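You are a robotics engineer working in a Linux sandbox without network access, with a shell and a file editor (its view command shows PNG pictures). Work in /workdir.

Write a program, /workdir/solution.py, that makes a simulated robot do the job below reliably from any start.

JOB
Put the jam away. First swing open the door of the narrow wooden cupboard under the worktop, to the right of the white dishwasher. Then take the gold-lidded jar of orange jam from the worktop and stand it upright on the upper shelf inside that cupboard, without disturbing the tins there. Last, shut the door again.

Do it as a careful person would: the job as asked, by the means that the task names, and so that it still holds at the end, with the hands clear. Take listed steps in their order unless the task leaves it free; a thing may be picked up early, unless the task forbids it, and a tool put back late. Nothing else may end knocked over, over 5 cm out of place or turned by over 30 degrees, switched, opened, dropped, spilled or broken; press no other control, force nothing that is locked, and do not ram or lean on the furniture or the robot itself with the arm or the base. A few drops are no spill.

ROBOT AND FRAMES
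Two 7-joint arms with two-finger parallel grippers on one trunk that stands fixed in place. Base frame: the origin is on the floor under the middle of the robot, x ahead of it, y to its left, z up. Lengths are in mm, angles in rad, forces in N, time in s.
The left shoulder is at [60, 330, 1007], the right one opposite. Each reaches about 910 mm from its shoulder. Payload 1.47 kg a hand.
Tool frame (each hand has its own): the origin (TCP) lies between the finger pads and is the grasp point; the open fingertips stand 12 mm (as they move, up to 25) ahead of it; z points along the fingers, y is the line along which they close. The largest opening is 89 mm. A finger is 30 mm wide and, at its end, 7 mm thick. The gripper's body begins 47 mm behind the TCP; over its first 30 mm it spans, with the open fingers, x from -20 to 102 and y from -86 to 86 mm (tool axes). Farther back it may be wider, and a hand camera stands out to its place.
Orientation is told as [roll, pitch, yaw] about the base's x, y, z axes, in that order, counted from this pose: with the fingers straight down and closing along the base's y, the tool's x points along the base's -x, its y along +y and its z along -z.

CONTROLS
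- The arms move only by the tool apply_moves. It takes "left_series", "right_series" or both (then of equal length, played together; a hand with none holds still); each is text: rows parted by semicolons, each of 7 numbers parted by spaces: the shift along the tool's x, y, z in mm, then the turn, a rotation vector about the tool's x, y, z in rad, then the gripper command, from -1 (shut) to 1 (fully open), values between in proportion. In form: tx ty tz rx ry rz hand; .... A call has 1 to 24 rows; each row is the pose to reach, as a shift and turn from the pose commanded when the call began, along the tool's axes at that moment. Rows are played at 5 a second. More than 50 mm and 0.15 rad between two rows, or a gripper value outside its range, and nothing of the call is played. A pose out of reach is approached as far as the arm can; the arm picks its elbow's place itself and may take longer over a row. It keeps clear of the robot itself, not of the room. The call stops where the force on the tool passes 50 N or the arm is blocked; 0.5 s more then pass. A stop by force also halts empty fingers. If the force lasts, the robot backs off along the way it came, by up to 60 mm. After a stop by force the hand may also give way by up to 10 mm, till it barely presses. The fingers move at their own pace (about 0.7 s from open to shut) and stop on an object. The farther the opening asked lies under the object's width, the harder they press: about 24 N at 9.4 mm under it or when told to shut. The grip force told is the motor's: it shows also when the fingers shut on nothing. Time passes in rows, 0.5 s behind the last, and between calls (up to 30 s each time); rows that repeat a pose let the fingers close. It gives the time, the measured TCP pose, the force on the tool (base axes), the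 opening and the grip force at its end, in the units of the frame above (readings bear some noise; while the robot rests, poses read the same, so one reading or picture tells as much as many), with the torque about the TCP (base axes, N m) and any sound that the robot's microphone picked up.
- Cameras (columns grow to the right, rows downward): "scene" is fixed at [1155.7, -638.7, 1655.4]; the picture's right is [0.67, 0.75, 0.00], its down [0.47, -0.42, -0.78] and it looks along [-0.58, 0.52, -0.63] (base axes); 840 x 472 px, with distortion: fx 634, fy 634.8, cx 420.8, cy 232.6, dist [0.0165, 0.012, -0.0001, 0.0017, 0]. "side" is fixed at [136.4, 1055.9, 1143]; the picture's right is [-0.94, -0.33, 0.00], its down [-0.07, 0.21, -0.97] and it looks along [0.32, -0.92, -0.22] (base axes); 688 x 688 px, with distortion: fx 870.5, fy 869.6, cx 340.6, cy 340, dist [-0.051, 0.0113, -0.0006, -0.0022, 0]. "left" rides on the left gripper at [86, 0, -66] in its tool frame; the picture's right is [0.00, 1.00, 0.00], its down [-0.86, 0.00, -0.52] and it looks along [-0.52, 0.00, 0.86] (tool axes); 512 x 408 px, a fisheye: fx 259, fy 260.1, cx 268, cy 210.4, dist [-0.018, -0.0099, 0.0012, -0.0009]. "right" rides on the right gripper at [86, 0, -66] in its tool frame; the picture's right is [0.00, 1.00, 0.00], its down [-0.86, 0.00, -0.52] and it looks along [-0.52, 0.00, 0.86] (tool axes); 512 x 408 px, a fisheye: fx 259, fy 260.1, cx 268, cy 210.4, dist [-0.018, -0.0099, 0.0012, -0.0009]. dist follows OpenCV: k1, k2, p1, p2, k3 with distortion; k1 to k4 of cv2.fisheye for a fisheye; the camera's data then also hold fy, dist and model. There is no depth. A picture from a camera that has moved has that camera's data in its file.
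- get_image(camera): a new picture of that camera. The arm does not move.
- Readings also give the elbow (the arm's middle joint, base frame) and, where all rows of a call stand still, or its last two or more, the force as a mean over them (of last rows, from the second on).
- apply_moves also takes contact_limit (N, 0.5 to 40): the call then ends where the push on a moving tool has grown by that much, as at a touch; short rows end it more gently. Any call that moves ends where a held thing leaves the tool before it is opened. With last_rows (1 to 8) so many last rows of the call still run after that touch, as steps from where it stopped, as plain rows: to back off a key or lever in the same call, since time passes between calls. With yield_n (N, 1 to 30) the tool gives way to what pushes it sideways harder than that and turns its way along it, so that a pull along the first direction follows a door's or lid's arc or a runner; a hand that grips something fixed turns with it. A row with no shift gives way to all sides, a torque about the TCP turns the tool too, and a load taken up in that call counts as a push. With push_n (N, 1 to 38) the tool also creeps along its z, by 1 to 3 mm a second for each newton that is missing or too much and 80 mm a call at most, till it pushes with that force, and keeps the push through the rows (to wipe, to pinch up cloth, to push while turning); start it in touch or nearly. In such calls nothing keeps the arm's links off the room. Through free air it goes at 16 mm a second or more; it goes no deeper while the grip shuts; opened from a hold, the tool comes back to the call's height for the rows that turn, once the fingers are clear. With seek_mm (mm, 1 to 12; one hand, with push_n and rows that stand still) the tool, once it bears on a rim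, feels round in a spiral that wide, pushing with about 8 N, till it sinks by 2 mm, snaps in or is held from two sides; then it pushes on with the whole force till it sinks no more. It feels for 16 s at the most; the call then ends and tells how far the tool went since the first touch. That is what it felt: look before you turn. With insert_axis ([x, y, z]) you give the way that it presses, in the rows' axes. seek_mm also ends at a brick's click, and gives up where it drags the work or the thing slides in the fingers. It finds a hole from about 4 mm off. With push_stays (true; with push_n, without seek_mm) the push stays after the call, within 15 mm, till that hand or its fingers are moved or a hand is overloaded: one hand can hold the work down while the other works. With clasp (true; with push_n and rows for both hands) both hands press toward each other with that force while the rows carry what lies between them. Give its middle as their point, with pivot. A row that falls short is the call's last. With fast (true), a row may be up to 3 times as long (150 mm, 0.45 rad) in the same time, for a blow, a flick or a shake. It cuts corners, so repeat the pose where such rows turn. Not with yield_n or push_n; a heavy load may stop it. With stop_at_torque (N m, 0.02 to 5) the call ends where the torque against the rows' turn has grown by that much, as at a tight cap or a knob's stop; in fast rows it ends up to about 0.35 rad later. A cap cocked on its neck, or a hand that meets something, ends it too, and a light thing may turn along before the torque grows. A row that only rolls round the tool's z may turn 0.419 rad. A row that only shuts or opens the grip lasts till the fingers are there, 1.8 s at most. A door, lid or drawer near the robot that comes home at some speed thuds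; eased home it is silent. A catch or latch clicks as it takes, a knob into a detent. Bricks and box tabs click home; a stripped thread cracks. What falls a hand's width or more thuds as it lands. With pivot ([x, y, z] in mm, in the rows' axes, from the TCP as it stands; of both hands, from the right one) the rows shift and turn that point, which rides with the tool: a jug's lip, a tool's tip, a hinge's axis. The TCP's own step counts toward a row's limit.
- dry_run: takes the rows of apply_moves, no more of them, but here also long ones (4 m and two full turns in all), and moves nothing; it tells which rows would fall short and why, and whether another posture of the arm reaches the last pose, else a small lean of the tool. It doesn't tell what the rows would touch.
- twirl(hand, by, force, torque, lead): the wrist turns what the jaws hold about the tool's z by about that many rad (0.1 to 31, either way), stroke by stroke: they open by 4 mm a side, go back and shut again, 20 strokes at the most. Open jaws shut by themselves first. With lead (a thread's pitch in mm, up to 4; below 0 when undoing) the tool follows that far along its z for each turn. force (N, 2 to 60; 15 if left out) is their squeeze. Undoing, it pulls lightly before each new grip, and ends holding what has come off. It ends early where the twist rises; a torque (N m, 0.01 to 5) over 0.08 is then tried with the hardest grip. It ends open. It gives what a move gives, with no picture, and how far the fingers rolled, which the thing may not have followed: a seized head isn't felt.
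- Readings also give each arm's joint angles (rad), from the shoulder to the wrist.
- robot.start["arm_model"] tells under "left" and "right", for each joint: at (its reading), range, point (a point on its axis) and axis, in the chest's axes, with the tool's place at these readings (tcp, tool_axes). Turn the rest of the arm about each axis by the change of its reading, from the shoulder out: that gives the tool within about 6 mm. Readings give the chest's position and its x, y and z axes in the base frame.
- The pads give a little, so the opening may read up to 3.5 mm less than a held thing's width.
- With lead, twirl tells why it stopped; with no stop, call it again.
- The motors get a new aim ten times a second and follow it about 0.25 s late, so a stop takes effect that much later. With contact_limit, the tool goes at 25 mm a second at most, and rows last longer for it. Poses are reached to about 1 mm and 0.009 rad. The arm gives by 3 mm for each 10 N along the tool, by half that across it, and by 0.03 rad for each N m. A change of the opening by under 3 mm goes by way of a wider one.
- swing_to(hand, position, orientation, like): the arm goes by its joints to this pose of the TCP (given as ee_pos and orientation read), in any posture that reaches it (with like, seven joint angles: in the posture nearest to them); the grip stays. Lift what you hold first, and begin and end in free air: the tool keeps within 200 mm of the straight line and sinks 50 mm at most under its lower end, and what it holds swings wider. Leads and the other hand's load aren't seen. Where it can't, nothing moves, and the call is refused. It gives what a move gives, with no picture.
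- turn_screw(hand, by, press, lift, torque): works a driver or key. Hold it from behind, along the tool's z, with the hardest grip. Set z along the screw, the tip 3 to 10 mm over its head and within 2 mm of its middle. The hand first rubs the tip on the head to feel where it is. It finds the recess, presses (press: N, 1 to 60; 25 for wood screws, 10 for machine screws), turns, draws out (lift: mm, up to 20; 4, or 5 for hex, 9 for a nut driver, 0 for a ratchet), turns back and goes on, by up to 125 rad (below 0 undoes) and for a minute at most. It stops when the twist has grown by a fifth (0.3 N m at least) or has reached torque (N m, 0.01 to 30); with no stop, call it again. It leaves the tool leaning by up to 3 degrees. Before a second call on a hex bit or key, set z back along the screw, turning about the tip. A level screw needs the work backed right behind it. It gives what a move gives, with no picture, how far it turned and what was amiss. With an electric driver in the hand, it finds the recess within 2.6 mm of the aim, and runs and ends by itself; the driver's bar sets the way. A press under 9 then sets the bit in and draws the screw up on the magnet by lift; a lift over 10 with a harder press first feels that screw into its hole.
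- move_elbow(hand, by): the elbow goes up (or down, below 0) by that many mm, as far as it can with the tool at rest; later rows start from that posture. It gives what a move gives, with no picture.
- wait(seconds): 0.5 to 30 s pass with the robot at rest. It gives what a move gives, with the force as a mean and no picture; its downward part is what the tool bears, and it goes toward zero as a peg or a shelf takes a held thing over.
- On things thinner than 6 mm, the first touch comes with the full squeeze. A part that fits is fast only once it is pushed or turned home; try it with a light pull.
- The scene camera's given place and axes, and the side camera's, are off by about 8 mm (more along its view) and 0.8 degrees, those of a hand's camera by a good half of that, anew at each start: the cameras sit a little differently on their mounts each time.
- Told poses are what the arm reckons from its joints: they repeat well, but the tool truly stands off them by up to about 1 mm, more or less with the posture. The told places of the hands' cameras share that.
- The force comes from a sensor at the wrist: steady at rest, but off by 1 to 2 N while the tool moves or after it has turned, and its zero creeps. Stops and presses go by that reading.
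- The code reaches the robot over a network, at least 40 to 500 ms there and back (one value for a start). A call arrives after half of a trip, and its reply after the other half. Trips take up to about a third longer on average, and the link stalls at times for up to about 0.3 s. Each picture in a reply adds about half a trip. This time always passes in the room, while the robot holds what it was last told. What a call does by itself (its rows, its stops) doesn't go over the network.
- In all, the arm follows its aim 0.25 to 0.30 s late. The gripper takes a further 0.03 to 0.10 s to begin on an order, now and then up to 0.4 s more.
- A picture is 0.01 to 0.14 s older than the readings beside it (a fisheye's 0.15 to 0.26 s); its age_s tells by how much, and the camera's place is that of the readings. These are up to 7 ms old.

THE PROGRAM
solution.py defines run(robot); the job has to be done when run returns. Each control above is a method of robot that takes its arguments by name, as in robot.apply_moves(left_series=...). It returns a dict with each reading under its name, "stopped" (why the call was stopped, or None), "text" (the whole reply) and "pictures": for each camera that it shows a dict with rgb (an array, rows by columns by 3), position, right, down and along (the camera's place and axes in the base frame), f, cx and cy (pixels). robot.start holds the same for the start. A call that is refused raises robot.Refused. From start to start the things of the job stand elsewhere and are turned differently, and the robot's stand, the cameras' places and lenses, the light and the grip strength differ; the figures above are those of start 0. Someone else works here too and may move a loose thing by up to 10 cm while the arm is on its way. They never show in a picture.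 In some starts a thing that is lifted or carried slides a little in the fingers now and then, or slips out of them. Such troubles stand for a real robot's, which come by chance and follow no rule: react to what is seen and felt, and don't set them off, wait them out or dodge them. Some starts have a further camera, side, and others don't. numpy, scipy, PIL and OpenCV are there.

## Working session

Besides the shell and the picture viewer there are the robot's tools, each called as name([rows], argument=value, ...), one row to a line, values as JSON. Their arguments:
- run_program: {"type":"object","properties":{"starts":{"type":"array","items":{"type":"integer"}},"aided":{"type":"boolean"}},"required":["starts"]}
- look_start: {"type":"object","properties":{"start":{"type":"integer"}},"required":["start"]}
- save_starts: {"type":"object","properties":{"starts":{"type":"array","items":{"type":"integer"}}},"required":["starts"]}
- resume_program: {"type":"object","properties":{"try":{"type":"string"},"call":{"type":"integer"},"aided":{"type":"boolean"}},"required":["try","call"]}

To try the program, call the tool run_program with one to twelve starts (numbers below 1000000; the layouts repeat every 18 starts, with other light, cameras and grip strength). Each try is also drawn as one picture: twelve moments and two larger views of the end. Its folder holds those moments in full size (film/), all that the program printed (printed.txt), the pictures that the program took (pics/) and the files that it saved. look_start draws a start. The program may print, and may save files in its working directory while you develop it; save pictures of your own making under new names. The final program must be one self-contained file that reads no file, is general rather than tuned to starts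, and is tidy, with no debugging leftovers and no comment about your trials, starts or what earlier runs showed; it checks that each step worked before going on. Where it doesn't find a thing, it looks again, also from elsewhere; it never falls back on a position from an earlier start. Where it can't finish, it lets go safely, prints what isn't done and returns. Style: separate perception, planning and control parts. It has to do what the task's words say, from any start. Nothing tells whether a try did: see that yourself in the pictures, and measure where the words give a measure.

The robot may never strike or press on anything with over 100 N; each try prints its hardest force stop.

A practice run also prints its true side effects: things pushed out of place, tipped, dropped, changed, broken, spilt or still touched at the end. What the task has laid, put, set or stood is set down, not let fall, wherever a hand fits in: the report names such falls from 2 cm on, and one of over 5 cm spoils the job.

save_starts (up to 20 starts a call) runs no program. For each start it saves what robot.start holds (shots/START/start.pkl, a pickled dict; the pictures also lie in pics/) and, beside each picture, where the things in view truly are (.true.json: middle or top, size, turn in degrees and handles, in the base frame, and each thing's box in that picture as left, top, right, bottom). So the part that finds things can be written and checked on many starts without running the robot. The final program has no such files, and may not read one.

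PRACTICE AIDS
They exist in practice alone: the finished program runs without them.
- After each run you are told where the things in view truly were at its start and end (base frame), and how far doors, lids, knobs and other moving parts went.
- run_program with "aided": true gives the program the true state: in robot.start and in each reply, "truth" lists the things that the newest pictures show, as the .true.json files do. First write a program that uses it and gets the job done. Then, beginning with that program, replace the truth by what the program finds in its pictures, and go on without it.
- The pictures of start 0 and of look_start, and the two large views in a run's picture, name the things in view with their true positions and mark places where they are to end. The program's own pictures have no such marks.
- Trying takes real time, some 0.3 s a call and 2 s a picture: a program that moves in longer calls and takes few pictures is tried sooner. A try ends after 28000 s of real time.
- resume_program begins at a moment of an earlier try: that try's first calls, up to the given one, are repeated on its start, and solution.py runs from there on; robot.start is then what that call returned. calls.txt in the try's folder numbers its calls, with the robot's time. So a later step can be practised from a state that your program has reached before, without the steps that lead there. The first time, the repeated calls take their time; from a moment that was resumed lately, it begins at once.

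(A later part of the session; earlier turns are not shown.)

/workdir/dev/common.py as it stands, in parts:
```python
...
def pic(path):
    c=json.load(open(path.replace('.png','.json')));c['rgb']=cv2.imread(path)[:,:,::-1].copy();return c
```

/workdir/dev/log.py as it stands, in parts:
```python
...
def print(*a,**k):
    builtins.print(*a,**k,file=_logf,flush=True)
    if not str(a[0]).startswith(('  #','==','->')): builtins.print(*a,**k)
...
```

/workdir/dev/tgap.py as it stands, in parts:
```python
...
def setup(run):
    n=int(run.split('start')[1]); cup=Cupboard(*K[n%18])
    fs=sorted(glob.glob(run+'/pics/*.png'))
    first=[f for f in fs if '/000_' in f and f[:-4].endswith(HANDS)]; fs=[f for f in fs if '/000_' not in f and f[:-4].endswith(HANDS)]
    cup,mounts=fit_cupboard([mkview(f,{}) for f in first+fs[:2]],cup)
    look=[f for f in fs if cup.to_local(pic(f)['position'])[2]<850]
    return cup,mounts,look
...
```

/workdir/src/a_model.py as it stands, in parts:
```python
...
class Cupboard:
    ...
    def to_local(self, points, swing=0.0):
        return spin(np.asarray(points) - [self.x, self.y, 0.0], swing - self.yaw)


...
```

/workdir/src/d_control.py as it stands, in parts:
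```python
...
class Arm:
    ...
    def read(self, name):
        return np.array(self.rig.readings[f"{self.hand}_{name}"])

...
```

```bash
cd /workdir && cat src/a_model.py src/b_see.py
```

```text
"""Put the jam away: open the cupboard, stand the jar on its upper shelf, shut the door.

The file has five parts: the shapes of things, perception, planning, control and the job.
Lengths are in mm and angles in rad.  The fingers always close along a level line, so a tool
pose is five numbers: x, y, z, yaw and tilt.  With a negative tilt the fingers point towards
the yaw and the camera is underneath; with a positive one they point away, camera on top.
"""
from contextlib import suppress
from copy import copy
from dataclasses import dataclass, replace
from itertools import product

import cv2
import numpy as np
from scipy.ndimage import binary_dilation, binary_opening, grey_closing, map_coordinates
from scipy.optimize import least_squares
from scipy.spatial import ConvexHull
from scipy.spatial.transform import Rotation

# ======================================================================================
# Shapes of things
# ======================================================================================

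DEG = np.pi / 180
HANDS = ("left", "right")
UP = np.array([0.0, 0.0, 1.0])
FINGERS_DOWN = np.diag([-1.0, 1.0, -1.0])
FULL_OPENING = 89.0

# Cupboard frame: origin on the floor under the hinge, x into the cupboard, y to the left.
# A box is (low corner, high corner).
WORKTOP_Z, SHELF_Z = 900.0, 519.0
DOOR_WIDTH, DOOR_THICKNESS, DOOR_BOTTOM, DOOR_TOP = 446.5, 18.0, 157.0, 866.0
HANDLE = np.array([-40.0, -412.0, 745.0])
HANDLE_THICKNESS = 12.0
WORKTOP = ((-25, -460, 871), (620, 2000, WORKTOP_Z))
DOOR = ((0, -DOOR_WIDTH, DOOR_BOTTOM), (DOOR_THICKNESS, 2, DOOR_TOP))
DOOR_HANDLE = ((-47, -420, 672), (0, -404, 818))
JAR_AREA = ((-25, -460, 871), (400, 130, WORKTOP_Z))       # the worktop over the cupboard
JAR_SPACE = ((-25, -460, 871), (400, 130, 1006))           # all that a jar there could fill
SHELF = ((35, -426, 501), (559, -20, SHELF_Z))
FURNITURE = (
    WORKTOP,
    ((18, -450, 0), (620, -430, 868)),           # right side of the cupboard
    ((18, -18, 0), (620, 30, 868)),              # left side
    ((18, -450, 848), (620, 0, 868)),            # top rail
    ((25, -450, 0), (620, 0, SHELF_Z)),          # shelf and all below it
    ((-60, 30, 0), (620, 2000, 868)),            # dishwasher with its handle and buttons
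    ((340, -460, 900), (620, 2000, 1220)),       # kettle and rolls at the back
    ((20, 140, 900), (620, 2000, 1060)),         # dish rack
    ((260, -460, 1380), (620, 2000, 2400)),      # wall cupboards
    ((-3000, -1300, 0), (700, -1035, 2400)),     # side wall with its switch
    ((620, -1300, 0), (900, 2000, 2400)),        # back wall
)

# Base frame.
TRUNK = (
    ((-140, -465, 675), (162, 465, 740)),        # crossbeam
    ((-90, -90, 0), (90, 90, 680)),              # pillar
    ((-135, -30, 740), (-70, 30, 1450)),         # mast
    ((-140, -75, 1420), (10, 75, 1570)),         # head
)

# Heights count from the jar's bottom.
JAR_RADIUS, LID_HEIGHT = 36.0, 99.0
LID_RIMS = ((92.0, 29.3), (105.5, 29.1))         # height and radius
JAM_RIMS = ((3.0, 29.0), (10.0, 34.0), (72.0, 34.0), (82.0, 28.0))


class Trouble(Exception):
    """A step did not work; the message says what was seen or felt."""


def other_hand(hand):
    return HANDS[1 - HANDS.index(hand)]


def wrap(angle):
    return (angle + np.pi) % (2 * np.pi) - np.pi


def unit(vectors):
    return vectors / (np.linalg.norm(vectors, axis=-1, keepdims=True) + 1e-12)


def heading(yaw):
    return np.array([np.cos(yaw), np.sin(yaw), 0.0])


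def bearing(vector):
    return np.arctan2(vector[1], vector[0])


def spin(points, angle):
    """Turn points about the vertical; the angle may be an array that broadcasts with them."""
    x, y, z = np.moveaxis(np.asarray(points, float), -1, 0)
    c, s = np.cos(angle), np.sin(angle)
    return np.stack(np.broadcast_arrays(c * x - s * y, s * x + c * y, z), -1)


def tool_axes(poses):
    """The rotation matrices (columns: the tool's x, y, z) of one pose or an array of them."""
    poses = np.asarray(poses, float)
    turn = Rotation.from_euler("yz", poses[..., [4, 3]].reshape(-1, 2)).as_matrix()
    return (turn @ FINGERS_DOWN).reshape(poses.shape[:-1] + (3, 3))


def shifted(pose, shift):
    return np.r_[pose[:3] + shift, pose[3:]]


@dataclass(frozen=True)
class Cupboard:
    """Where the cupboard's frame lies in the base frame, and how far its door is open."""
    x: float
    y: float
    yaw: float
    door: float = 0.0

    def to_base(self, points, swing=0.0):
        """Base coordinates of cupboard points, or of door points with the door at `swing`."""
        return spin(points, self.yaw - swing) + [self.x, self.y, 0.0]

    def to_local(self, points, swing=0.0):
        return spin(np.asarray(points) - [self.x, self.y, 0.0], swing - self.yaw)


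@dataclass(frozen=True)
class Jar:
    """The middle of the jar's bottom and the direction from there to its lid."""
    foot: np.ndarray
    axis: np.ndarray

    @property
    def upright(self):
        return self.axis[2] > 0.9

    def at(self, height):
        return self.foot + height * self.axis


# ======================================================================================
# Perception
# ======================================================================================

MOUNT_SPREAD = [3, 3, 5, 0.006, 0.006, 0.006]    # of a hand camera's place and turn
# The open gripper's right half in the tool frame: its pad, and all that hides the room.
FINGER_PAD = ((-14.5, 44.4, -20), (14.5, 51.7, 11))
GRIPPER_HALF = (((-19, 39, -35), (19, 57, 17)), ((-22, 30, -80), (26, 95, -17)),
                ((-40, 0, -150), (36, 60, -43)))
LEAST_STEP = {"warmth": 0.1, "coolness": 0.1, "gold": 0.13, "light": 0.12, "dark": 0.25}


def corners(box):
    return np.array(list(product(*zip(*box))), float)


def crosses(eye, points, box):
    """Which of the lines from the eye to the points pass through the box."""
    ends = (np.array(box, float) - eye[..., None, :]) / (points - eye + 1e-9)[..., None, :]
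    return ends.min(-2).max(-1).clip(0) < ends.max(-2).min(-1).clip(None, 1)


class View:
    """A picture, the camera that took it, and the colour measures that things are found by."""

    def __init__(self, camera, picture, tool=None):
        self.camera, self.tool = camera, tool
        self.position = self.told_position = np.array(picture["position"], float)
        self.axes = self.told_axes = np.array([picture[key] for key in ("right", "down", "along")])
        self.focal = np.array([picture["f"], picture.get("fy", picture["f"])])
        self.centre = np.array([picture["cx"], picture["cy"]])
        self.fisheye = picture.get("model") == "fisheye"
        self.distortion = np.array(picture.get("dist", np.zeros(5)), float)
        rgb = cv2.GaussianBlur(np.asarray(picture["rgb"], np.float32), (0, 0), 0.8)
        red, green, blue = np.moveaxis(np.log(rgb + 8), -1, 0)
        light = np.log(rgb.mean(-1) + 8)
        lit = rgb.mean(-1) > 25
        warmth = red - blue - np.quantile((red - blue)[lit], 0.25)
        redness = red - green - np.quantile((red - green)[lit], 0.25)
        gold = (warmth - 1.8 * redness).clip(0, 0.6)
        gold = np.where(rgb[..., 0] > 220, grey_closing(gold, 11), gold)        # fill in glints
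        warmth -= 3 * (redness - 0.65 * warmth - 0.05).clip(0)      # red is not wood, jam or gold
        self.channels = {"warmth": warmth, "coolness": -warmth, "gold": gold,
                         "redness": redness, "light": light, "dark": -light}

    def mounted(self, error):
        """This view with its camera shifted and turned by `error`, in the camera's axes."""
        view = copy(self)
        view.position = self.told_position + error[:3] @ self.told_axes
        view.axes = Rotation.from_rotvec(error[3:]).as_matrix() @ self.told_axes
        return view

    def project(self, points):
        """The pixels of points, and which of them lie in the picture."""
        x, y, z = np.moveaxis((points - self.position) @ self.axes.T, -1, 0)
        aside = np.hypot(x, y) + 1e-9
        angle = np.arctan2(aside, z)
        if self.fisheye:
            scale = angle * np.polyval([*self.distortion[3::-1], 1], angle ** 2) / aside
            x, y, inside = x * scale, y * scale, angle < 1.03
        else:
            k1, k2, p1, p2, k3 = self.distortion
            x, y, inside = x / z.clip(1), y / z.clip(1), angle < 0.95
            square = x * x + y * y
            scale = np.polyval([k3, k2, k1, 1], square) + 2 * (p1 * y + p2 * x)
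            x, y = x * scale + p2 * square, y * scale + p1 * square
        pixels = np.stack([x, y], -1) * self.focal + self.centre
        size = np.array(self.channels["light"].shape[::-1])
        return pixels, inside & ((pixels > 1) & (pixels < size - 2)).all(-1)

    def sample(self, channel, points, past_gripper=True):
        """A colour measure at the points, and which of them the picture shows."""
        pixels, shown = self.project(points)
        if past_gripper and self.tool is not None:
            eye, local = self.to_tool(self.position), self.to_tool(points)
            for mirror, box in product(([1, 1, 1], [1, -1, 1]), GRIPPER_HALF):
                shown &= ~crosses(eye * mirror, local * mirror, box)
        values = map_coordinates(self.channels[channel], np.moveaxis(pixels[..., ::-1], -1, 0),
                                 order=1, mode="nearest")
        return values, shown

    def to_tool(self, points):
        return (points - self.tool[0]) @ self.tool[1]


@dataclass
class Outline:
    """The outline in one view of a convex body, inside which a colour measure is high."""
    view: View
    vertices: np.ndarray
    channel: str
    wanted: callable = None         # tells which points of the outline are to be used
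    past_gripper: bool = True
    reach: float = np.inf           # it is left out of wider searches, which could mislead it


class Trace:
    """The edges that a picture shows near an outline, within `reach` pixels."""

    def __init__(self, outline, reach):
        view = outline.view
        hull = ConvexHull(np.vstack([outline.vertices, view.position]), qhull_options="QJ")
        grazing = hull.simplices.max(1) == len(outline.vertices)
        ends = np.sort(hull.simplices[grazing], axis=1)[:, :2]
        sights = unit(outline.vertices[ends] - view.position)
        counts = np.ceil(np.linalg.norm(sights[:, 0] - sights[:, 1], axis=1) / 0.02).astype(int)
        self.ends = np.repeat(ends, counts, axis=0)
        self.shares = np.array([(step + 0.5) / count for count in counts for step in range(count)])
        self.outward = np.repeat(hull.equations[grazing, :3], counts, axis=0)

        points = self.points(outline)
        offsets = np.arange(-reach - 2, reach + 2.1, 0.5)[:, None] / view.focal[0]
        ranges = np.linalg.norm(points - view.position, axis=1, keepdims=True)
        probes = points[:, None] + offsets * (ranges * self.outward)[:, None]
        values, shown = view.sample(outline.channel, probes, outline.past_gripper)
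        steps = (values[:, :-8] - values[:, 8:]) * (shown[:, :-8] & shown[:, 8:])
        near_best = np.abs(np.arange(steps.shape[1]) - steps.argmax(1)[:, None]) <= 5
        weights = (steps - 0.6 * steps.max(1, keepdims=True)).clip(0) * near_best + 1e-12
        edges = (weights[..., None] * probes[:, 4:-4]).sum(1) / weights.sum(1, keepdims=True)
        self.rays = unit(edges - view.position) @ view.axes.T
        self.expected = shown[:, 2 * reach:2 * reach + 9].all(1)
        if outline.wanted:
            self.expected &= outline.wanted(points)
        self.found = (self.expected & (steps.max(1) > LEAST_STEP[outline.channel])
                      & (reach <= outline.reach))

    def points(self, outline):
        first, second = np.moveaxis(outline.vertices[self.ends], 1, 0)
        return first + self.shares[:, None] * (second - first)

    def misses(self, outline):
        """By how many pixels this outline lies outside each edge that was found."""
        view = outline.view
        apart = unit(self.points(outline) - view.position) - self.rays @ view.axes
        return view.focal[0] * (apart * self.outward).sum(1)[self.found]


def fit_outlines(outlines_of, guess, spread, reaches):
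    """The numbers near `guess` whose outlines best meet the pictures' edges.

    Also returns, for each outline, how many of its points met an edge and how many should have.
    """
    guess, spread = np.array(guess, float), np.array(spread, float)
    change = np.zeros(len(guess))
    for reach in reaches:
        traces = [Trace(outline, reach) for outline in outlines_of(guess + spread * change)]

        def misses_at(trial):
            outlines = outlines_of(guess + spread * trial)
            return [trace.misses(outline) for trace, outline in zip(traces, outlines)]

        def residuals(trial):
            misses, scale = np.concatenate(misses_at(trial)), reach / 4
            return np.r_[scale * np.sign(misses) * np.sqrt(np.log1p((misses / scale) ** 2)), trial]

        change = least_squares(residuals, change, method="lm", ftol=1e-3).x
    return guess + spread * change, np.array(
        [((np.abs(misses) < 2).sum(), trace.expected.sum())
         for trace, misses in zip(traces, misses_at(change))])


def well_met(tally, least_points, least_share):
    met, expected = tally.reshape(-1, 2).sum(0)
    return met >= max(least_points, least_share * expected)


def finger_outlines(view):
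    def clear_of_linkage(points):
        _, y, z = view.to_tool(points).T
        return (z > 1) | ((np.abs(y) < 45) & (z > -18))

    position, axes = view.tool
    return [Outline(view, position + (corners(FINGER_PAD) * [1, side, 1]) @ axes.T, "dark",
                    clear_of_linkage, past_gripper=False) for side in (-1, 1)]


def door_outline(view, cupboard):
    def past_worktop(points):
        return ~crosses(cupboard.to_local(view.position), cupboard.to_local(points), WORKTOP)

    return Outline(view, cupboard.to_base(corners(DOOR), cupboard.door), "warmth", past_worktop)


def worktop_outlines(view, cupboard):
    """The worktop's bright top, and its lower edge where that passes before the shut door."""
    def near_corner(points):
        x, y, _ = cupboard.to_local(points).T
        return (x < 330) & (y < 300)

    def before_door(points):
        x, y, z = cupboard.to_local(points).T
        return (x < 0) & (-DOOR_WIDTH < y) & (y < 0) & (z < WORKTOP_Z - 20)

    low, high = np.array(WORKTOP).clip(None, [400, 400, WORKTOP_Z])
    top = corners((low, high))[1::2]
    return [Outline(view, cupboard.to_base(top), "light", near_corner, reach=5),
            Outline(view, cupboard.to_base(corners((low, high))), "coolness", before_door)]


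def cupboard_scores(views, places):
    """How well each (x, y, yaw) puts a wooden door where wood is seen, with none round it."""
    face = np.array(list(product([0], np.arange(-560, 250, 75), np.arange(230, 800, 110))), float)
    wooden = np.where((face[:, 1] < 0) & (face[:, 1] > -DOOR_WIDTH), 1.0, -1.0)
    origins, yaws = places * [1, 1, 0], places[:, 2]
    points = spin(face, yaws[:, None]) + origins[:, None]
    scores = np.zeros(len(places))
    for view in views:
        eyes = spin(view.position - origins, -yaws)[:, None]
        warmth, shown = view.sample("warmth", points)
        shown &= ~crosses(eyes, face, WORKTOP)
        facing = np.sqrt(unit(face - eyes)[..., 0].clip(0))
        wood = ((warmth - 0.2) / 0.15).clip(0, 1)
        scores += (shown * facing * np.where(wooden > 0, wood - 0.3, -wood)).sum(1)
    return scores


def find_cupboard(views):
    """A rough place of the cupboard from views of its shut door."""
    steps = np.array([60, 60, 10 * DEG])
    places = np.array(list(product(np.arange(450, 1000, steps[0]), np.arange(-450, 600, steps[1]),
                                   np.arange(-80 * DEG, 55 * DEG, steps[2]))))
    for kept in (40, 20, 10):
        best = places[np.argsort(-cupboard_scores(views, places))[:kept]]
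        steps /= 2
        places = (best[:, None] + steps * list(product((-1, 0, 1), repeat=3))).reshape(-1, 3)
        places = np.unique(places.round(4), axis=0)
    return Cupboard(*places[cupboard_scores(views, places).argmax()])


def fit_cupboard(views, rough):
    """The cupboard's exact place and the hand cameras' mounting errors, or None."""
    def unpack(numbers):
        return Cupboard(*numbers[:3]), dict(zip(HANDS, numbers[3:].reshape(2, 6)))

    def outlines_of(numbers):
        cupboard, mounts = unpack(numbers)
        mounted = [view.mounted(mounts[view.camera]) for view in views]
        return [door_outline(view, cupboard) for view in mounted] + [
            outline for view in mounted
            for outline in worktop_outlines(view, cupboard) + finger_outlines(view)]

    numbers, tally = fit_outlines(outlines_of, np.r_[rough.x, rough.y, rough.yaw, np.zeros(12)],
                                  [50, 50, 0.1] + 2 * MOUNT_SPREAD, (24, 24, 16, 10, 6, 5, 3))
    return unpack(numbers) if well_met(tally[:len(views)], 50, 0.5) else None


def measure_door(view, cupboard):
    """The angle that the door stands at, or None if the view doesn't show it."""
    def outlines_of(numbers):
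        return [door_outline(view, replace(cupboard, door=numbers[0]))]

    def support(angle):
        return Trace(outlines_of([angle])[0], 5).found.sum()

    guesses = [cupboard.door, max(np.arange(0, 110, 1.5) * DEG, key=support)]
    (angle,), tally = max((fit_outlines(outlines_of, [guess], [0.2], (12, 6, 4))
                           for guess in guesses), key=lambda fit: fit[1][0, 0])
    return angle if well_met(tally, 25, 0.4) else None


def surface_grid(box, step):
    """Points on the top of a box, as rows along x and columns along y."""
    (x0, y0, _), (x1, y1, z) = box
    x, y = np.mgrid[x0:x1:step, y0:y1:step]
    return np.stack([x, y, np.full(x.shape, z)], -1)


def jar_outlines(view, jar):
    """The lid's outline and, of a lying jar, the jam's too, which tells the way that it points."""
    def clear_of_jam(points):
        sights = unit(points - view.position)
        return np.linalg.norm(np.cross(sights, jar.at(58) - view.position), axis=1) > 41

    def body(rims):
        return np.vstack([jar.at(height) + radius * ring for height, radius in rims])

    across = unit(np.cross(jar.axis, [1, 1, 1]))
    ring = Rotation.from_rotvec(np.arange(0, 360, 12)[:, None] * DEG * jar.axis).apply(across)
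    lid = Outline(view, body(LID_RIMS), "gold", clear_of_jam)
    return [lid] if jar.upright else [lid, Outline(view, body(JAM_RIMS), "warmth")]


def colour_share(view, channel, low, high, points):
    """The share of the points (first index) at which a colour measure is high rather than low."""
    values, shown = view.sample(channel, np.array(points))
    return (shown * ((values - low) / (high - low)).clip(0, 1)).mean(0)


def lid_scores(view, jars):
    """How well each of an array of jars puts a lid on a gold patch of its size, over jam."""
    lid, jam = jars.at(LID_HEIGHT), jars.at(72)
    sight = unit(lid - view.position)
    across = unit(np.cross(sight, jars.axis))
    back, beyond = np.cross(jars.axis, across), np.cross(across, sight)
    rim = 18 + 30 * np.abs((back * beyond).sum(-1, keepdims=True))
    on_lid = [lid + 22 * way for way in (across, -across, back, -back)]
    off_lid = [lid + 44 * across, lid - 44 * across, lid + rim * beyond]
    on_jam = [jam + side * across - 28 * back for side in (-15, 15)]
    return (colour_share(view, "gold", 0.22, 0.42, on_lid)
            - colour_share(view, "gold", 0.22, 0.42, off_lid)
            + colour_share(view, "warmth", 0.4, 0.8, on_jam) / 3)


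def body_scores(view, jars):
    """How well each of an array of jars fills an orange patch of its size, redder than its lid."""
    def points(heights, sides):
        return [jars.at(height) + side * across for height, side in product(heights, sides)]

    def contrast(channel, low, high, elsewhere):
        return (colour_share(view, channel, low, high, points((10, 40, 68), (-24, 0, 24)))
                - colour_share(view, channel, low, high, elsewhere))

    across = unit(np.cross(jars.foot - view.position, jars.axis))
    return (contrast("warmth", 0.4, 0.8, points((10, 40, 68), (-46, 46)))
            + contrast("redness", 0.3, 0.5, points([LID_HEIGHT], (-22, 22))) / 2)


def fit_jar(view, rough, spread, reaches):
    """The jar near a rough one that meets the picture's edges, and the share that it meets."""
    def unpack(numbers):
        axis = spin(rough.axis, numbers[3])
        return Jar(rough.at(LID_HEIGHT) + numbers[:3] - LID_HEIGHT * axis, axis)

    numbers, tally = fit_outlines(lambda trial: jar_outlines(view, unpack(trial)),
                                  np.zeros(4), [*spread, 0.3], reaches)
    met, expected = tally.sum(0)
    return unpack(numbers), met / max(expected, 12)


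def find_jar(view, cupboard, surface):
    """The jar that stands or lies on a surface, or None."""
    places = cupboard.to_base(surface_grid(surface, 9)).reshape(-1, 3)
    headings = spin([1, 0, 0], np.arange(0, 360, 15) * DEG)
    standing = Jar(places, np.tile(UP, (len(places), 1)))
    axes = np.tile(headings, (len(places), 1))
    lying = Jar(np.repeat(places + JAR_RADIUS * UP, len(headings), 0) - 45 * axes, axes)
    found = []
    for jars, least_score in ((standing, 0.9), (lying, 1.9)):
        lids = lid_scores(view, jars)
        likely = np.flatnonzero(lids > 0.55)
        if len(likely):
            scores = lids[likely] + body_scores(view, Jar(jars.foot[likely], jars.axis[likely]))
            best = likely[(scores + lids[likely]).argmax()]
            rough = Jar(jars.foot[best], jars.axis[best])
            jar, share = fit_jar(view, rough, (15, 15, 1), (20, 12, 6, 4))
            if share > 0.4 and scores.max() > least_score:
                found.append((2 * share + scores.max() + 0.3 * jar.upright, jar))
    return max(found, key=lambda entry: entry[0])[1] if found else None


def measure_held_jar(view):
    """The upright jar between the fingers of the hand that took the view, or None."""
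    offsets = np.array(list(product(range(-24, 25, 4), range(-24, 25, 4), range(-104, -35, 4))))
    jars = Jar(view.tool[0] + offsets, np.tile(UP, (len(offsets), 1)))
    scores = lid_scores(view, jars)
    rough = Jar(jars.foot[scores > scores.max() - 0.05].mean(0), UP)
    jar, share = fit_jar(view, rough, (10, 10, 10), (30, 16, 8, 4))
    return jar if share > 0.4 else None


def find_tins(view, cupboard):
    """The shelf's points (cupboard frame) that aren't seen to be bare, or None if no tin shows."""
    points = surface_grid(SHELF, 4)[:100, 4:-4]
    light, shown = view.sample("light", cupboard.to_base(points))
    x, y, _ = np.moveaxis(points / 400, -1, 0)
    terms = np.stack([np.ones_like(x), x, y, y * y], -1)
    bare = shown & (light > np.quantile(light[shown], 0.2))
    for _ in range(4):
        excess = light - terms @ np.linalg.lstsq(terms[bare], light[bare], rcond=None)[0]
        bare = shown & (np.abs(excess) < 0.2)
    limit = min(-0.22, 0.45 * np.quantile(excess[shown], 0.01))
    dark = binary_opening(shown & (excess < limit), np.ones((2, 2)))
    return points[binary_dilation(dark, np.ones((3, 3))) | ~shown] if dark.sum() > 80 else None
```

```bash
cd /workdir && cat src/d_control.py src/e_job.py; cat dev/tgap.py; cat dev/tins3.py
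```

```text
# ======================================================================================
# Control
# ======================================================================================

BRISK, LADEN, STEADY, GENTLE, CREEP = 32.0, 24.0, 14.0, 8.0, 1.6      # mm for each row
TURN_PER_MM = 0.004
MAX_ROWS, CARRY_ROWS = 24, 6
SWING_STRIDE = 0.9
SLIP = 4.0                  # mm by which the fingers close if the jar's body has left them
TOUCH, BUMP = 3.0, 8.0      # N
SETTLE = 1.5                # mm past the first touch, which hands the load over to the surface


class Rig:
    """The robot and its newest readings."""

    def __init__(self, robot):
        self.robot, self.readings = robot, robot.start
        self.arms = {hand: Arm(self, hand) for hand in HANDS}

    def call(self, control, **arguments):
        try:
            reply = getattr(self.robot, control)(**arguments)
        except self.robot.Refused as refusal:
            raise Trouble(f"{control} was refused: {refusal}") from refusal
        self.readings = {**self.readings, **reply}
        return reply

    def picture(self, camera):
        return self.call("get_image", camera=camera)["pictures"][camera]


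class Arm:
    """Moves one arm.  Rows count from the commanded pose, so that is kept track of as `aim`."""

    def __init__(self, rig, hand):
        self.rig, self.hand = rig, hand
        self.grip = 1.0
        self.aim = self.frame

    def read(self, name):
        return np.array(self.rig.readings[f"{self.hand}_{name}"])

    @property
    def frame(self):
        turn = Rotation.from_euler("xyz", self.read("orientation")).as_matrix()
        return self.read("ee_pos"), turn @ FINGERS_DOWN

    @property
    def pose(self):
        position, axes = self.aim
        yaw = bearing(axes[:, 1]) - np.pi / 2
        return np.r_[position, yaw, np.arctan2(-axes[:, 2] @ heading(yaw), -axes[2, 2])]

    @property
    def posture(self):
        return self.read("joint angles")

    @property
    def opening(self):
        return float(self.read("opening"))

    @property
    def force(self):
        return self.read("wrist_force")

    def follow(self, poses, pace=BRISK, feel_grip=False, **options):
        """Go through the poses.  Returns why the arm stopped on the way, or None."""
        rows, opening = self._rows(poses, pace), self.opening
        for part in np.array_split(rows, -(-len(rows) // (CARRY_ROWS if feel_grip else MAX_ROWS))):
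            reply = self.rig.call("apply_moves", **self._series(part), **options)
            if reply["stopped"] or "yield_n" in options:
                self.aim = self.frame
            else:
                self.aim = part[-1][:3], tool_axes(part[-1])
            if reply["stopped"]:
                return reply["stopped"]
            if np.linalg.norm(self.aim[0] - self.frame[0]) > 12:
                self.aim = self.frame
                return "it fell short of its aim"
            if feel_grip and opening - self.opening > SLIP:
                return f"what it holds slipped, and the fingers closed to {self.opening:.0f} mm"
        return None

    def move(self, poses, pace=BRISK, **options):
        """Go through poses on a way that should be free."""
        stopped = self.follow(poses, pace, **options)
        if stopped:
            raise Trouble(f"the {self.hand} arm stopped: {stopped}")

    def set_opening(self, width, **options):
        self.grip = float(np.clip(2 * width / FULL_OPENING - 1, -1, 1))
        self.move([self.pose], **options)

    def lower_to_touch(self, least_z):
        """Lower what is held until a surface bears it."""
        lowest = np.r_[self.pose[:2], least_z, self.pose[3:]]
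        while self.pose[2] > least_z + 1 and self.follow([lowest], CREEP, contact_limit=TOUCH):
            touching = self.force[2]
            self.move([shifted(self.pose, -SETTLE * UP)], CREEP)
            if self.force[2] - touching > TOUCH / 2:
                return
        raise Trouble("the jar was lowered but met no surface")

    def can_follow(self, poses):
        reply = self.rig.call("dry_run", **self._series(poses))
        return "would fall short" not in reply["text"]

    def swing(self, path, kinematics):
        """Go by the joints through the postures, in strides short enough to keep to that path."""
        for start, goal in zip(path, path[1:]):
            strides = int(np.ceil(np.linalg.norm((goal - start)[:6]) / SWING_STRIDE))
            for posture in np.linspace(start, goal, max(strides, 1) + 1)[1:]:
                (position,), (axes,), _, _ = kinematics.forward(posture[None])
                orientation = Rotation.from_matrix(axes @ FINGERS_DOWN).as_euler("xyz")
                reply = self.rig.call("swing_to", hand=self.hand, position=position.tolist(),
                                      orientation=orientation.tolist(), like=posture.tolist())
                self.aim = self.frame if reply["stopped"] else (position, axes)
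                if reply["stopped"]:
                    raise Trouble(f"the {self.hand} arm stopped: {reply['stopped']}")

    def _rows(self, poses, pace):
        """Poses a row apart that lead through the given ones, easing in and out."""
        stations = np.array([self.pose, *poses])
        stations[:, 3] = np.unwrap(stations[:, 3])
        changes = np.diff(stations, axis=0)
        lengths = np.maximum(np.linalg.norm(changes[:, :3], axis=1),
                             np.linalg.norm(changes[:, 3:], axis=1) / TURN_PER_MM)
        marks = np.r_[0, np.cumsum(lengths + 1e-6)]
        way, gone = [], 0.0
        for mark in marks[1:]:
            while gone < mark:
                gone = min(mark, gone + min(pace, 5 + 0.6 * gone, 3 + 0.4 * (marks[-1] - gone)))
                way.append(gone)
        return np.stack([np.interp(way, marks, column) for column in stations.T], 1)

    def _series(self, poses):
        position, axes = self.aim
        rows = [[*(pose[:3] - position) @ axes,
                 *Rotation.from_matrix(axes.T @ tool_axes(pose)).as_rotvec(), self.grip]
                for pose in poses]
        text = "; ".join(" ".join(f"{number:.4f}" for number in row) for row in rows)
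        return {f"{self.hand}_series": text}


# ======================================================================================
# The job
# ======================================================================================

TRIES = 6
DOOR_TOLERANCE = 2 * DEG    # of the door's angle as a hand's camera measures it
FAR_TOLERANCE = 8 * DEG     # and as a fixed camera does from afar
CATCH = 4 * DEG             # a door nearer home than this is pulled shut by its catch
HANDLE_OPENING, EDGE_OPENING = 42.0, 25.0
LEAST_JAR_GRIP = 45.0       # shut fingers that stand wider than this hold the jar
MOST_SLIDE = 20.0           # the jar is gripped anew if it is farther from its place in the fingers

# Where to look from (groups of places, tried in turn), and the near and far end of what is to be
# seen; cupboard frame.
WORKTOP_LOOKS = ([[(-60, -330, 1180), (-60, -230, 1180)], [(-70, -130, 1190), (-40, -60, 1170)],
                  [(0, -480, 1170), (-110, -400, 1200)]], [(-25, -280, 900), (340, -280, 1000)])
SHELF_LOOKS = ([[(-110, -290, 690), (-110, -210, 690)], [(-120, -250, 760), (-120, -170, 760)],
                [(-140, -340, 730), (-160, -260, 820)]], [(35, -230, 519), (390, -230, 519)])


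class Job:
    """Does the steps, checks each, and keeps what is known of the cupboard."""

    def __init__(self, robot):
        start = robot.start
        self.rig = Rig(robot)
        self.kinematics = {hand: Kinematics(start["arm_model"][hand], start["chest position"])
                           for hand in HANDS}
        self.cupboard = self.spots = None
        self.arm = self.rig.arms[HANDS[0]]      # the arm at work
        self.grasp = None                       # where the jar was taken, until it is let go
        self.parked = set()
        self.mounts = {}
        views = [self.view(*entry) for entry in start["pictures"].items()]
        self.hand_views = [view for view in views if view.camera in HANDS]
        self.room_views = [view for view in views if view.camera not in HANDS]

    # ---- looking ---------------------------------------------------------------------

    def view(self, camera, picture=None):
        picture = picture or self.rig.picture(camera)
        tool = self.rig.arms[camera].frame if camera in HANDS else None
        return View(camera, picture, tool).mounted(self.mounts.get(camera, np.zeros(6)))

    def search(self, looks, finder):
        """Look from one place after another until the finder gives something."""
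        groups, ends = looks
        for places in groups:
            route = self.begin(look_routes(*map(self.cupboard.to_base, (places, ends))))
            if route:
                self.arm.move(route["come"])
                found = finder(self.view(route.hand))
                self.arm.move(route["leave"])
                if found is not None:
                    return found
        return None

    def search_jar(self, looks, surface):
        return self.search(looks, lambda view: find_jar(view, self.cupboard, surface))

    def check_door(self, expected):
        """Make sure that the door is seen at the expected angle; else note the angle seen."""
        self.cupboard = replace(self.cupboard, door=expected)
        for camera in [self.arm.hand] + [view.camera for view in self.room_views]:
            angle = measure_door(self.view(camera), self.cupboard)
            if angle is None:
                continue
            angle = angle if angle > CATCH else 0.0
            if abs(angle - expected) < (DOOR_TOLERANCE if camera in HANDS else FAR_TOLERANCE):
                return
            self.cupboard = replace(self.cupboard, door=angle)
            raise Trouble(f"the door stands at {angle / DEG:.0f} degrees, not {expected / DEG:.0f}")
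        raise Trouble("no camera shows the door")

    def jar_offset(self):
        """How far the jar is from its proper place between the fingers."""
        jar = measure_held_jar(self.view(self.arm.hand))
        if jar is None:
            raise Trouble("the hand's camera shows no upright jar between the fingers")
        position, axes = self.arm.frame
        return jar.at(GRIP_HEIGHT) - position - GRIP_AHEAD * axes[:, 2]

    # ---- getting about ---------------------------------------------------------------

    def planner(self, hand, alone=False):
        other_posture = None if alone else self.rig.arms[other_hand(hand)].posture
        return Planner(self.kinematics, hand, self.cupboard, other_posture)

    def begin(self, routes):
        """Choose a route, park the other arm and go to the route's beginning; None if none fits."""
        routes = list(routes)
        best = [route for hand, arm in self.rig.arms.items()
                for route in self.planner(hand, alone=True).rank(routes, arm.posture)[:1]]
        for choice in sorted(best, key=lambda route: route.cost + (route.hand in self.parked)):
            idle = other_hand(choice.hand)
            if idle not in self.parked and self.bring_arm(idle, park_routes(idle)):
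                self.parked.add(idle)
            self.parked.discard(choice.hand)
            route = self.bring_arm(choice.hand, routes)
            if route:
                return route
        return None

    def bring_arm(self, hand, routes):
        """Swing an arm to the best route that it can follow from the posture it arrives in."""
        self.arm, planner = self.rig.arms[hand], self.planner(hand)
        for route in planner.rank(routes, self.arm.posture)[:8]:
            path = planner.joint_path(self.arm.posture, route.posture)
            if path:
                self.arm.swing(path, self.kinematics[hand])
                if planner.allows(route, self.arm.posture) and self.arm.can_follow(route.waypoints):
                    return route
        return None

    def grip(self, thing, width, tolerance, **options):
        self.arm.set_opening(0, **options)
        if abs(self.arm.opening - width) > tolerance:
            raise Trouble(f"the fingers shut to {self.arm.opening:.0f} mm, "
                          f"but {thing} is {width:.0f} mm wide")

    def back_off(self):
        """Let go without dropping anything, and lift the working hand clear."""
        arm = self.arm
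        if self.grasp is not None and arm.opening > LEAST_JAR_GRIP:
            self.set_jar_down()
        self.grasp = None
        arm.set_opening(arm.opening + 30)
        if arm.pose[2] < TRAVEL_Z - 10:
            free = shifted(arm.pose, -70 * arm.frame[1][:, 2])
            arm.move([free, *way_out(self.cupboard, free)], STEADY)
        arm.set_opening(FULL_OPENING)

    def recover(self):
        for _ in range(3):
            with suppress(Trouble):
                return self.back_off()
        raise Trouble(f"the {self.arm.hand} hand can't get clear")

    def attempt(self, step):
        for tries_left in reversed(range(TRIES)):
            try:
                return step()
            except Trouble as trouble:
                print(f"Backing off: {trouble}.")
                self.recover()
                if not tries_left:
                    raise

    # ---- the room --------------------------------------------------------------------

    def survey(self):
        for yaw in (None, 0.0, -40 * DEG, 40 * DEG):
            if yaw is not None:
                for hand, arm in self.rig.arms.items():
                    arm.follow([np.r_[arm.pose[:2], TRAVEL_Z + 90, yaw, -15 * DEG]])
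                    self.hand_views.append(self.view(hand))
            fit = fit_cupboard(self.hand_views, find_cupboard(self.hand_views + self.room_views))
            if fit:
                self.cupboard, self.mounts = fit
                return
        raise Trouble("no picture shows the cupboard's door")

    def survey_closely(self, poses):
        """Fit the cupboard anew, with further views from poses near its shut door."""
        views = list(self.hand_views)
        for pose in poses:
            self.arm.move([pose])
            views.append(self.view(self.arm.hand))
        fit = fit_cupboard(views, self.cupboard)
        if fit:
            self.cupboard, self.mounts = fit

    def inspect_shelf(self):
        tins = self.search(SHELF_LOOKS, lambda view: find_tins(view, self.cupboard))
        if tins is None:
            raise Trouble("no picture shows where the tins stand")
        self.spots = shelf_spots(tins)
        if not self.spots:
            raise Trouble("the picture shows no room for jar and hand beside the tins")

    # ---- the door --------------------------------------------------------------------

    def open_door(self):
        if self.cupboard.door < AJAR - DOOR_TOLERANCE:
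            self.swing_by_handle(AJAR)
        if self.cupboard.door < WIDE_OPEN - 2 * DOOR_TOLERANCE:
            self.swing_by_edge(WIDE_OPEN)

    def shut_door(self):
        if self.cupboard.door > AJAR + 2 * DOOR_TOLERANCE:
            self.swing_by_edge(AJAR)
        self.swing_by_handle(0.0)

    def swing_by_handle(self, end):
        route = self.begin(handle_routes(self.cupboard, end))
        if route is None:
            raise Trouble("neither arm has a free way to the door's handle")
        arm = self.arm
        self.check_door(self.cupboard.door)
        if self.cupboard.door == 0:
            self.survey_closely(route["come"])
            route = list(handle_routes(self.cupboard, end))[route.number]
        arm.move(route["come"][-1:])
        arm.set_opening(HANDLE_OPENING)
        arm.move(route["take"], STEADY, contact_limit=BUMP)
        self.grip("the handle", HANDLE_THICKNESS, 4, yield_n=4)
        if end > 0:
            arm.move(route["swing"], GENTLE)
        else:
            self.ease_home(route["swing"])
        arm.set_opening(HANDLE_OPENING)
        arm.move(route["free"], STEADY)
        arm.set_opening(FULL_OPENING)
        arm.move(route["leave"])
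        self.check_door(end)

    def ease_home(self, arc):
        """Shut the held door along the arc, creeping at the end until it meets its frame."""
        arm, home, inward = self.arm, arc[-1], heading(self.cupboard.yaw)
        arm.move([arm.pose, *arc[:-1]], GENTLE)
        arm.follow([home, shifted(home, 8 * inward)], CREEP, contact_limit=BUMP)
        missing = (home - arm.pose)[:3] @ inward
        if missing > 7:
            raise Trouble(f"the door stopped {missing:.0f} mm short of its frame")

    def swing_by_edge(self, end):
        """Swing the door by its top edge, in stages if no arm can follow it all the way."""
        route = self.begin(edge_routes(self.cupboard, end))
        if route is None:
            if abs(end - self.cupboard.door) < 20 * DEG:
                raise Trouble("neither arm has a free way to the door's top edge")
            self.swing_by_edge((self.cupboard.door + end) / 2)
            self.swing_by_edge(end)
            return
        arm = self.arm
        self.check_door(self.cupboard.door)
        arm.move(route["come"])
        arm.move(route["take"], STEADY, contact_limit=BUMP)
        self.grip("the door", DOOR_THICKNESS, 4)
        arm.set_opening(EDGE_OPENING)
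        arm.move(route["swing"], STEADY)
        self.grip("the door", DOOR_THICKNESS, 4)
        arm.set_opening(FULL_OPENING)
        arm.move(route["free"] + route["leave"])
        self.check_door(end)

    # ---- the jar ---------------------------------------------------------------------

    def put_jar_away(self):
        jar = self.search_jar(WORKTOP_LOOKS, JAR_AREA)
        if jar is not None:
            jar = self.stand_jar(self.take_jar(jar))
        jar = jar or self.search_jar(SHELF_LOOKS, SHELF)
        if jar is None:
            raise Trouble("no picture shows the jar on the worktop or on the shelf")
        if not jar.upright:
            raise Trouble("the jar lies on its side on the shelf")
        if self.cupboard.to_local(jar.foot)[0] < DOOR_THICKNESS + JAR_RADIUS:
            raise Trouble("the jar stands in the door's way")

    def take_jar(self, jar):
        """Close in on the jar, aiming anew at each station, grip it and lift it."""
        shoulders = {hand: arm.shoulder for hand, arm in self.kinematics.items()}
        route = self.begin(jar_routes(self.cupboard, jar, self.spots, shoulders))
        if route is None:
            raise Trouble("neither arm has a free way from the jar to the shelf")
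        arm, number = self.arm, route.number
        for legs, leeway in ((("come", "near"), 30), (("close",), 15), (("take",), 8)):
            known, jar = jar, find_jar(self.view(arm.hand), self.cupboard, JAR_AREA)
            if jar is None:
                raise Trouble("the hand's camera doesn't show the jar where it was")
            moved = max(np.linalg.norm(jar.at(height) - known.at(height))
                        for height in (GRIP_HEIGHT, LID_HEIGHT))
            if moved > leeway:
                raise Trouble(f"the jar is {moved:.0f} mm from where it was last seen")
            route = list(jar_routes(self.cupboard, jar, self.spots, shoulders))[number]
            arm.move([pose for leg in legs for pose in route[leg]], STEADY, contact_limit=BUMP)
        self.grip("the jar", 2 * JAR_RADIUS, 6)
        self.grasp = arm.pose
        arm.move(route["lift"], STEADY, feel_grip=True)
        slide = np.linalg.norm(self.jar_offset())
        if slide > MOST_SLIDE:
            raise Trouble(f"the jar is {slide:.0f} mm from its place between the fingers")
        return route

    def stand_jar(self, route):
        """Carry the jar into the cupboard and set it down; return it as it is then seen there."""
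        arm = self.arm
        high, low, mouth = route["carry"]
        arm.move([high], STEADY, feel_grip=True)
        arm.move([low, mouth], LADEN, feel_grip=True)
        sag = -self.jar_offset()[2]
        arm.move([shifted(pose, sag * UP) for pose in (mouth, *route["enter"])], STEADY,
                 feel_grip=True)
        self.set_jar_down()
        arm.move(route["free"], STEADY)
        jar = find_jar(self.view(arm.hand), self.cupboard, SHELF)
        arm.move(route["leave"])
        return jar

    def set_jar_down(self):
        """Stand the held jar on what is under it or, with nothing there, where it was taken."""
        arm = self.arm
        x, _, z = self.cupboard.to_local(arm.pose[:3])
        (edge, _, _), (_, _, level) = SHELF if z < WORKTOP_Z else WORKTOP
        if x < edge + JAR_RADIUS - GRIP_AHEAD:
            above = shifted(self.grasp, 65 * UP)
            arm.move([way_out(self.cupboard, arm.pose)[0]], STEADY)
            arm.move([np.r_[arm.pose[:2], above[2], arm.pose[3:]], above], STEADY)
            level = WORKTOP_Z
        arm.lower_to_touch(level + JAR_RADIUS - 5)
        arm.set_opening(FULL_OPENING)
        self.grasp = None


def run(robot):
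    job = Job(robot)
    steps = {"finding the cupboard": job.survey,
             "opening the door": job.open_door,
             "finding room on the upper shelf": job.inspect_shelf,
             "standing the jar there": job.put_jar_away,
             "shutting the door": job.shut_door}
    for done, step in enumerate(steps.values()):
        try:
            job.attempt(step)
        except Trouble as trouble:
            print(f"Stopped: {trouble}.  Not done: {', '.join(list(steps)[done:])}.")
            return
    print("Done: the jar stands on the upper shelf and the door is shut.")
exec(open('dev/replay.py').read())
import os
os.chdir('dev')
from common import kframe
K={l:kframe(l) for l in range(18)}; os.chdir('..')
def setup(run):
    n=int(run.split('start')[1]); cup=Cupboard(*K[n%18])
    fs=sorted(glob.glob(run+'/pics/*.png'))
    first=[f for f in fs if '/000_' in f and f[:-4].endswith(HANDS)]; fs=[f for f in fs if '/000_' not in f and f[:-4].endswith(HANDS)]
    cup,mounts=fit_cupboard([mkview(f,{}) for f in first+fs[:2]],cup)
    look=[f for f in fs if cup.to_local(pic(f)['position'])[2]<850]
    return cup,mounts,look
if __name__=='__main__':
  ims=[]
  for run in sys.argv[1:]:
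    cup,mounts,look=setup(run)
    tins=find_tins(mkview(look[0],mounts),cup); v=mkview(look[-1],mounts); j=cup.to_local(find_jar(v,cup,SHELF).foot)
    skew=wrap(bearing(v.tool[1][:,2])-cup.yaw); dip=np.arcsin(-v.tool[1][2,2])
    print(run[5:],j[:2],'skew',round(skew/DEG),'dip',round(dip/DEG),[(x,y,round(s/DEG),round(float(c),1)) for x,y,s,c in shelf_spots(tins)][:8])
    im=np.full((330,330,3),255,np.uint8); P=lambda p:(int(-p[1]-120),int(260-p[0]))
    for t in tins: cv2.circle(im,P(t),2,(90,90,90),-1)
    cv2.rectangle(im,P(SHELF[0]),P(SHELF[1]),(0,0,0));cv2.line(im,P((18,-430)),P((300,-430)),(255,0,0),2)
    for m,r in zip(spin(FOOTPRINT*[1,1,0],skew)+j,FOOTPRINT[:,2]): cv2.circle(im,P(m),int(r),(0,0,255))
    cv2.putText(im,run[14:],(4,16),0,.5,(0,120,0),2); ims.append(im)
  cv2.imwrite('/tmp/m.png',np.hstack(ims))
"""Before/after check of the tins: worst patch mismatch (after +-3 px alignment) on dark textured patches."""
exec(open('dev/replay.py').read())
import os
from montage import montage
os.chdir('dev')
from common import kframe
K={l:kframe(l) for l in range(18)}; os.chdir('..')
res=[]
for run in sys.argv[1:]:
    n=int(run.split('start')[1]); cup=Cupboard(*K[n%18])
    fs=[f for f in sorted(glob.glob(run+'/pics/*.png')) if '/000_' not in f and f[:-4].endswith(HANDS)]
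    low=[f for f in fs if (p:=cup.to_local(pic(f)['position']))[2]<790 and p[0]>-100]
    if len(low)<2: continue
    a,b=(mkview(f,{}) for f in low[-2:]); A,B=(v.channels['light'].astype(np.float32) for v in (a,b))
    warm=cv2.dilate(((a.channels['warmth']>.45)|(b.channels['warmth']>.45)).astype(np.uint8),np.ones((3,3)))
    warm=cv2.dilate(cv2.morphologyEx(warm,cv2.MORPH_OPEN,np.ones((13,13))),np.ones((15,15)))
    dark=A<np.median(A[20:200,60:450])-.45; sc=[]
    for r in range(6,270,10):
        for c in range(20,470,10):
            s=np.s_[r:r+24,c:c+24]
            if warm[s].any() or dark[s].mean()<.3 or A[s].std()<.3 or np.hypot(r+12-210,c+12-268)>255: continue
            sc.append(cv2.matchTemplate(B[r-3:r+27,c-3:c+27],A[s],cv2.TM_CCOEFF_NORMED).max())
    sc=np.array(sc); T=a.tool[1]; skew=wrap(bearing(T[:,2])-cup.yaw)/DEG
    O=np.dstack([A,A,B]);O=(np.exp(O-np.median(O[:280]))*150).clip(0,255).astype(np.uint8)[:310,:340]
    res.append(((sc<.85).sum(),len(sc),run[5:],n%18,round(skew),round(cup.to_local(a.tool[0])[1]),O))
res.sort(key=lambda r:-r[0])
for r in res[:int(os.environ.get('N',14))]: print(*r[:-1])
print(len(res),'runs; fewest patches',sorted(r[1] for r in res)[:5])
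print('tight:',[(r[2][9:],r[3],r[4],r[0].item()) for r in res if r[3] in (7,9,11,17)])
cv2.imwrite('/tmp/m.png',montage([r[-1] for r in res[:12]],6,250,[r[2] for r in res[:12]]))
```

```bash
cd /workdir && cat dev/replay.py; cat dev/build.sh; cat dev/log.py; cat > /tmp/t.py <<'E'
exec(open('dev/tgap.py').read().split("if __name__")[0])
for run in sys.argv[1:]:
    cup,mounts,look=setup(run)
    print(run)
    for f in sorted(glob.glob(run+'/pics/*.png')):
        print(' ',f.split('/')[-1],cup.to_local(pic(f)['position']).round())
E
OMP_NUM_THREADS=1 python3 /tmp/t.py runs/021_start914885; cat runs/021_start914885/printed.txt
```

```text
"""Pictures of a logged run with tool frames, mounts, cupboard and truth."""
import sys,re,glob; sys.path.insert(0,'/workdir/dev')
from common import pic
exec(''.join(open(f'/workdir/src/{n}.py').read() for n in ('a_model','b_see','c_plan')))
np.set_printoptions(precision=1,suppress=True,linewidth=200)
def mkview(path,mounts):
    cam=path.rsplit('_',1)[1][:-4]; c=pic(path); tool=None
    if cam in HANDS:
        A=np.array([c['right'],c['down'],c['along']]); a=np.arcsin(0.515)
        M=np.array([[0,1,0],[-np.cos(a),0,-np.sin(a)],[-np.sin(a),0,np.cos(a)]])
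        T=A.T@M; tool=(np.array(c['position'])-T@[86,0,-66],T)
    return View(cam,c,tool).mounted(np.array(mounts.get(cam,np.zeros(6))))
def shots(run):
    fs=[f for f in sorted(glob.glob(run+'/pics/*.png')) if '/000_' not in f]; out=[];phase=None;cup=None;mounts={}
    for l in open(run+'/log.txt'):
        if l.startswith('=='): phase=l.split()[1]
        if l.startswith('-> fit_cupboard ('):
            c,mounts=eval(l[16:]);cup=Cupboard(*c)
        if 'get_image' in l and 'REFUSED' not in l:
            d=re.search(r'door=([-\d.]+)',l);j=re.search(r'jar=(\[.*?\]),(\d+)',l)
            out.append(dict(path=fs[len(out)],phase=phase,cup=cup,mounts=mounts,door=d and float(d[1]),jar=j and np.array(eval(j[1])),tilt=j and int(j[2]),use=None))
        elif l.startswith('->') and out and out[-1]['use'] is None: out[-1]['use']=l.split()[1]; out[-1]['said']=l[3:].strip()
    return out
def show(path,outs,scale=2,reach=4):
    im=cv2.resize(cv2.imread(path),None,fx=scale,fy=scale,interpolation=cv2.INTER_CUBIC)
    for o in outs:
        t=Trace(o,reach); px,_=o.view.project(t.points(o))
        for p,e,f in zip(px,t.expected,t.found):
            if e: cv2.circle(im,tuple(((p+.5)*scale).astype(int)),2,(0,255,0) if f else (0,0,255),-1)
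    return im
cd /workdir; cat src/a_model.py src/b_see.py src/c_plan.py src/d_control.py src/e_job.py "$@" > solution.py; python3 -m py_compile solution.py && wc -l solution.py; rm -rf __pycache__


np.set_printoptions(precision=2,suppress=True,linewidth=200)
import builtins
_logf=open('log.txt','w')
def print(*a,**k):
    builtins.print(*a,**k,file=_logf,flush=True)
    if not str(a[0]).startswith(('  #','==','->')): builtins.print(*a,**k)
_call=Rig.call
def _logged(self,control,**a):
    try: r=_call(self,control,**a)
    except Trouble as e:
        print('  #REFUSED',e);raise
    Rig.n=getattr(Rig,'n',0)+1
    h=a.get('hand') or a.get('camera') or ('left' if 'left_series' in a else 'right')
    tr=' '.join(f"door={t['now']}" if 'door' in t['name'] and 'cupboard' in t['name'] else f"jar={t['centre']},{t['tilt']}" if 'jam' in t['name'] else '' for t in r.get('truth',[])).strip()
    if control in('get_image','dry_run'): print(f'  #{Rig.n}',control,h,r['text'][:260] if control=='dry_run' else '',tr)
    else:
        extra={k:v for k,v in r.items() if not k.startswith(('left_','right_','chest','left joints','right joints','head pan','stopped in')) and k not in('text','pictures','truth','time','stopped')}
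        print(f'  #{Rig.n}',control[:5],h[0],'t',r['time'],r[h+'_ee_pos'],'F',r[h+'_wrist_force'],'T',r[h+'_torque'],'op',r[h+'_opening'],r[h+'_gripper_force'],'q',np.array(r[h+'_joint angles']),('dq %.2f'%np.abs(np.array(a['like'])-r[h+'_joint angles']).max()) if 'like' in a else '',r['stopped'] or '',extra or '',tr)
    return r
Rig.call=_logged
def _spy(owner,name,show,before=False):
    f=owner[name] if isinstance(owner,dict) else getattr(owner,name)
    def g(*a,**k):
        if before: print('==',name)
        r=f(*a,**k)
        if show: print('->',name,None if r is None else show(r))
        return r
    owner.__setitem__(name,g) if isinstance(owner,dict) else setattr(owner,name,g)
for _n in 'survey inspect_shelf swing_by_handle swing_by_edge take_jar stand_jar back_off search_jar'.split(): _spy(Job,_n,None,True)
_spy(Job,'jar_offset',str);_spy(Job,'bring_arm',lambda r:f'{r.hand} {r.cost:.1f} {r.posture}');_spy(Planner,'allows',str)
_spy(globals(),'fit_cupboard',lambda r:repr(([round(float(v),4) for v in r[0].__dict__.values()],{k:v.round(4).tolist() for k,v in r[1].items()})))
_spy(globals(),'measure_door',lambda r:round(r/DEG,1));_spy(globals(),'find_jar',str);_spy(globals(),'shelf_spots',lambda r:np.round(r,1).tolist())
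runs/021_start914885
  000_left.png [-275. -246. 1269.]
  000_right.png [-107. -454. 1267.]
  000_scene.png [-1187.   518.  2130.]
  000_side.png [-989.  828. 1124.]
  009_right.png [-211. -368. 1112.]
  012_right.png [-211. -368. 1112.]
  014_right.png [-216. -366.  782.]
  030_right.png [-353. -230. 1110.]
  039_left.png [-152. -205. 1132.]
  054_left.png [-253.  -35. 1132.]
  061_left.png [-214. -307.  705.]
  068_left.png [-161. -351. 1204.]
  080_right.png [  87. -278. 1178.]
  083_right.png [  89. -275. 1114.]
  085_right.png [ 124. -266. 1084.]
  090_right.png [ 175. -253. 1113.]
  101_right.png [ -44. -307.  726.]
  110_right.png [ -44. -306.  726.]
  124_left.png [-253.  -35. 1133.]
  136_left.png [-152. -205. 1132.]
  144_right.png [-354. -230. 1112.]
  158_right.png [-217. -412. 1111.]
Done: the jar stands on the upper shelf and the door is shut.
```

```bash
cd /workdir && sed -i 's/find_tins(mkview(look\[0\],mounts),cup)/find_tins(mkview(look[1],mounts),cup)/' dev/tgap.py && OMP_NUM_THREADS=1 python3 dev/tgap.py runs/021_start914885 runs/021_start656225 runs/021_start174671 runs/020_start1961
```

```text
021_start914885 [  96.9 -345.2] skew -15 dip 30 [(96, -340, 0, 6.5), (96, -320, 15, 4.8), (83, -335, 0, 6.0), (83, -315, 15, 5.5)]
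021_start656225 [  97.4 -345.3] skew -15 dip 30 [(96, -345, -15, 7.0), (96, -335, 0, 5.5), (96, -315, 15, 4.6), (83, -345, -15, 7.8), (83, -330, 0, 5.8), (83, -315, 15, 4.8)]
021_start174671 [  96.2 -345. ] skew -15 dip 30 [(96, -345, -15, 7.0), (96, -335, 0, 5.2), (96, -315, 15, 4.0), (83, -345, -15, 7.5), (83, -330, 0, 5.2), (83, -315, 15, 4.8)]
020_start1961 [  82.8 -330.4] skew 0 dip 30 [(96, -345, -15, 7.0), (96, -335, 0, 5.2), (96, -315, 15, 4.0), (83, -345, -15, 7.5), (83, -330, 0, 5.2), (83, -315, 15, 4.8)]
```

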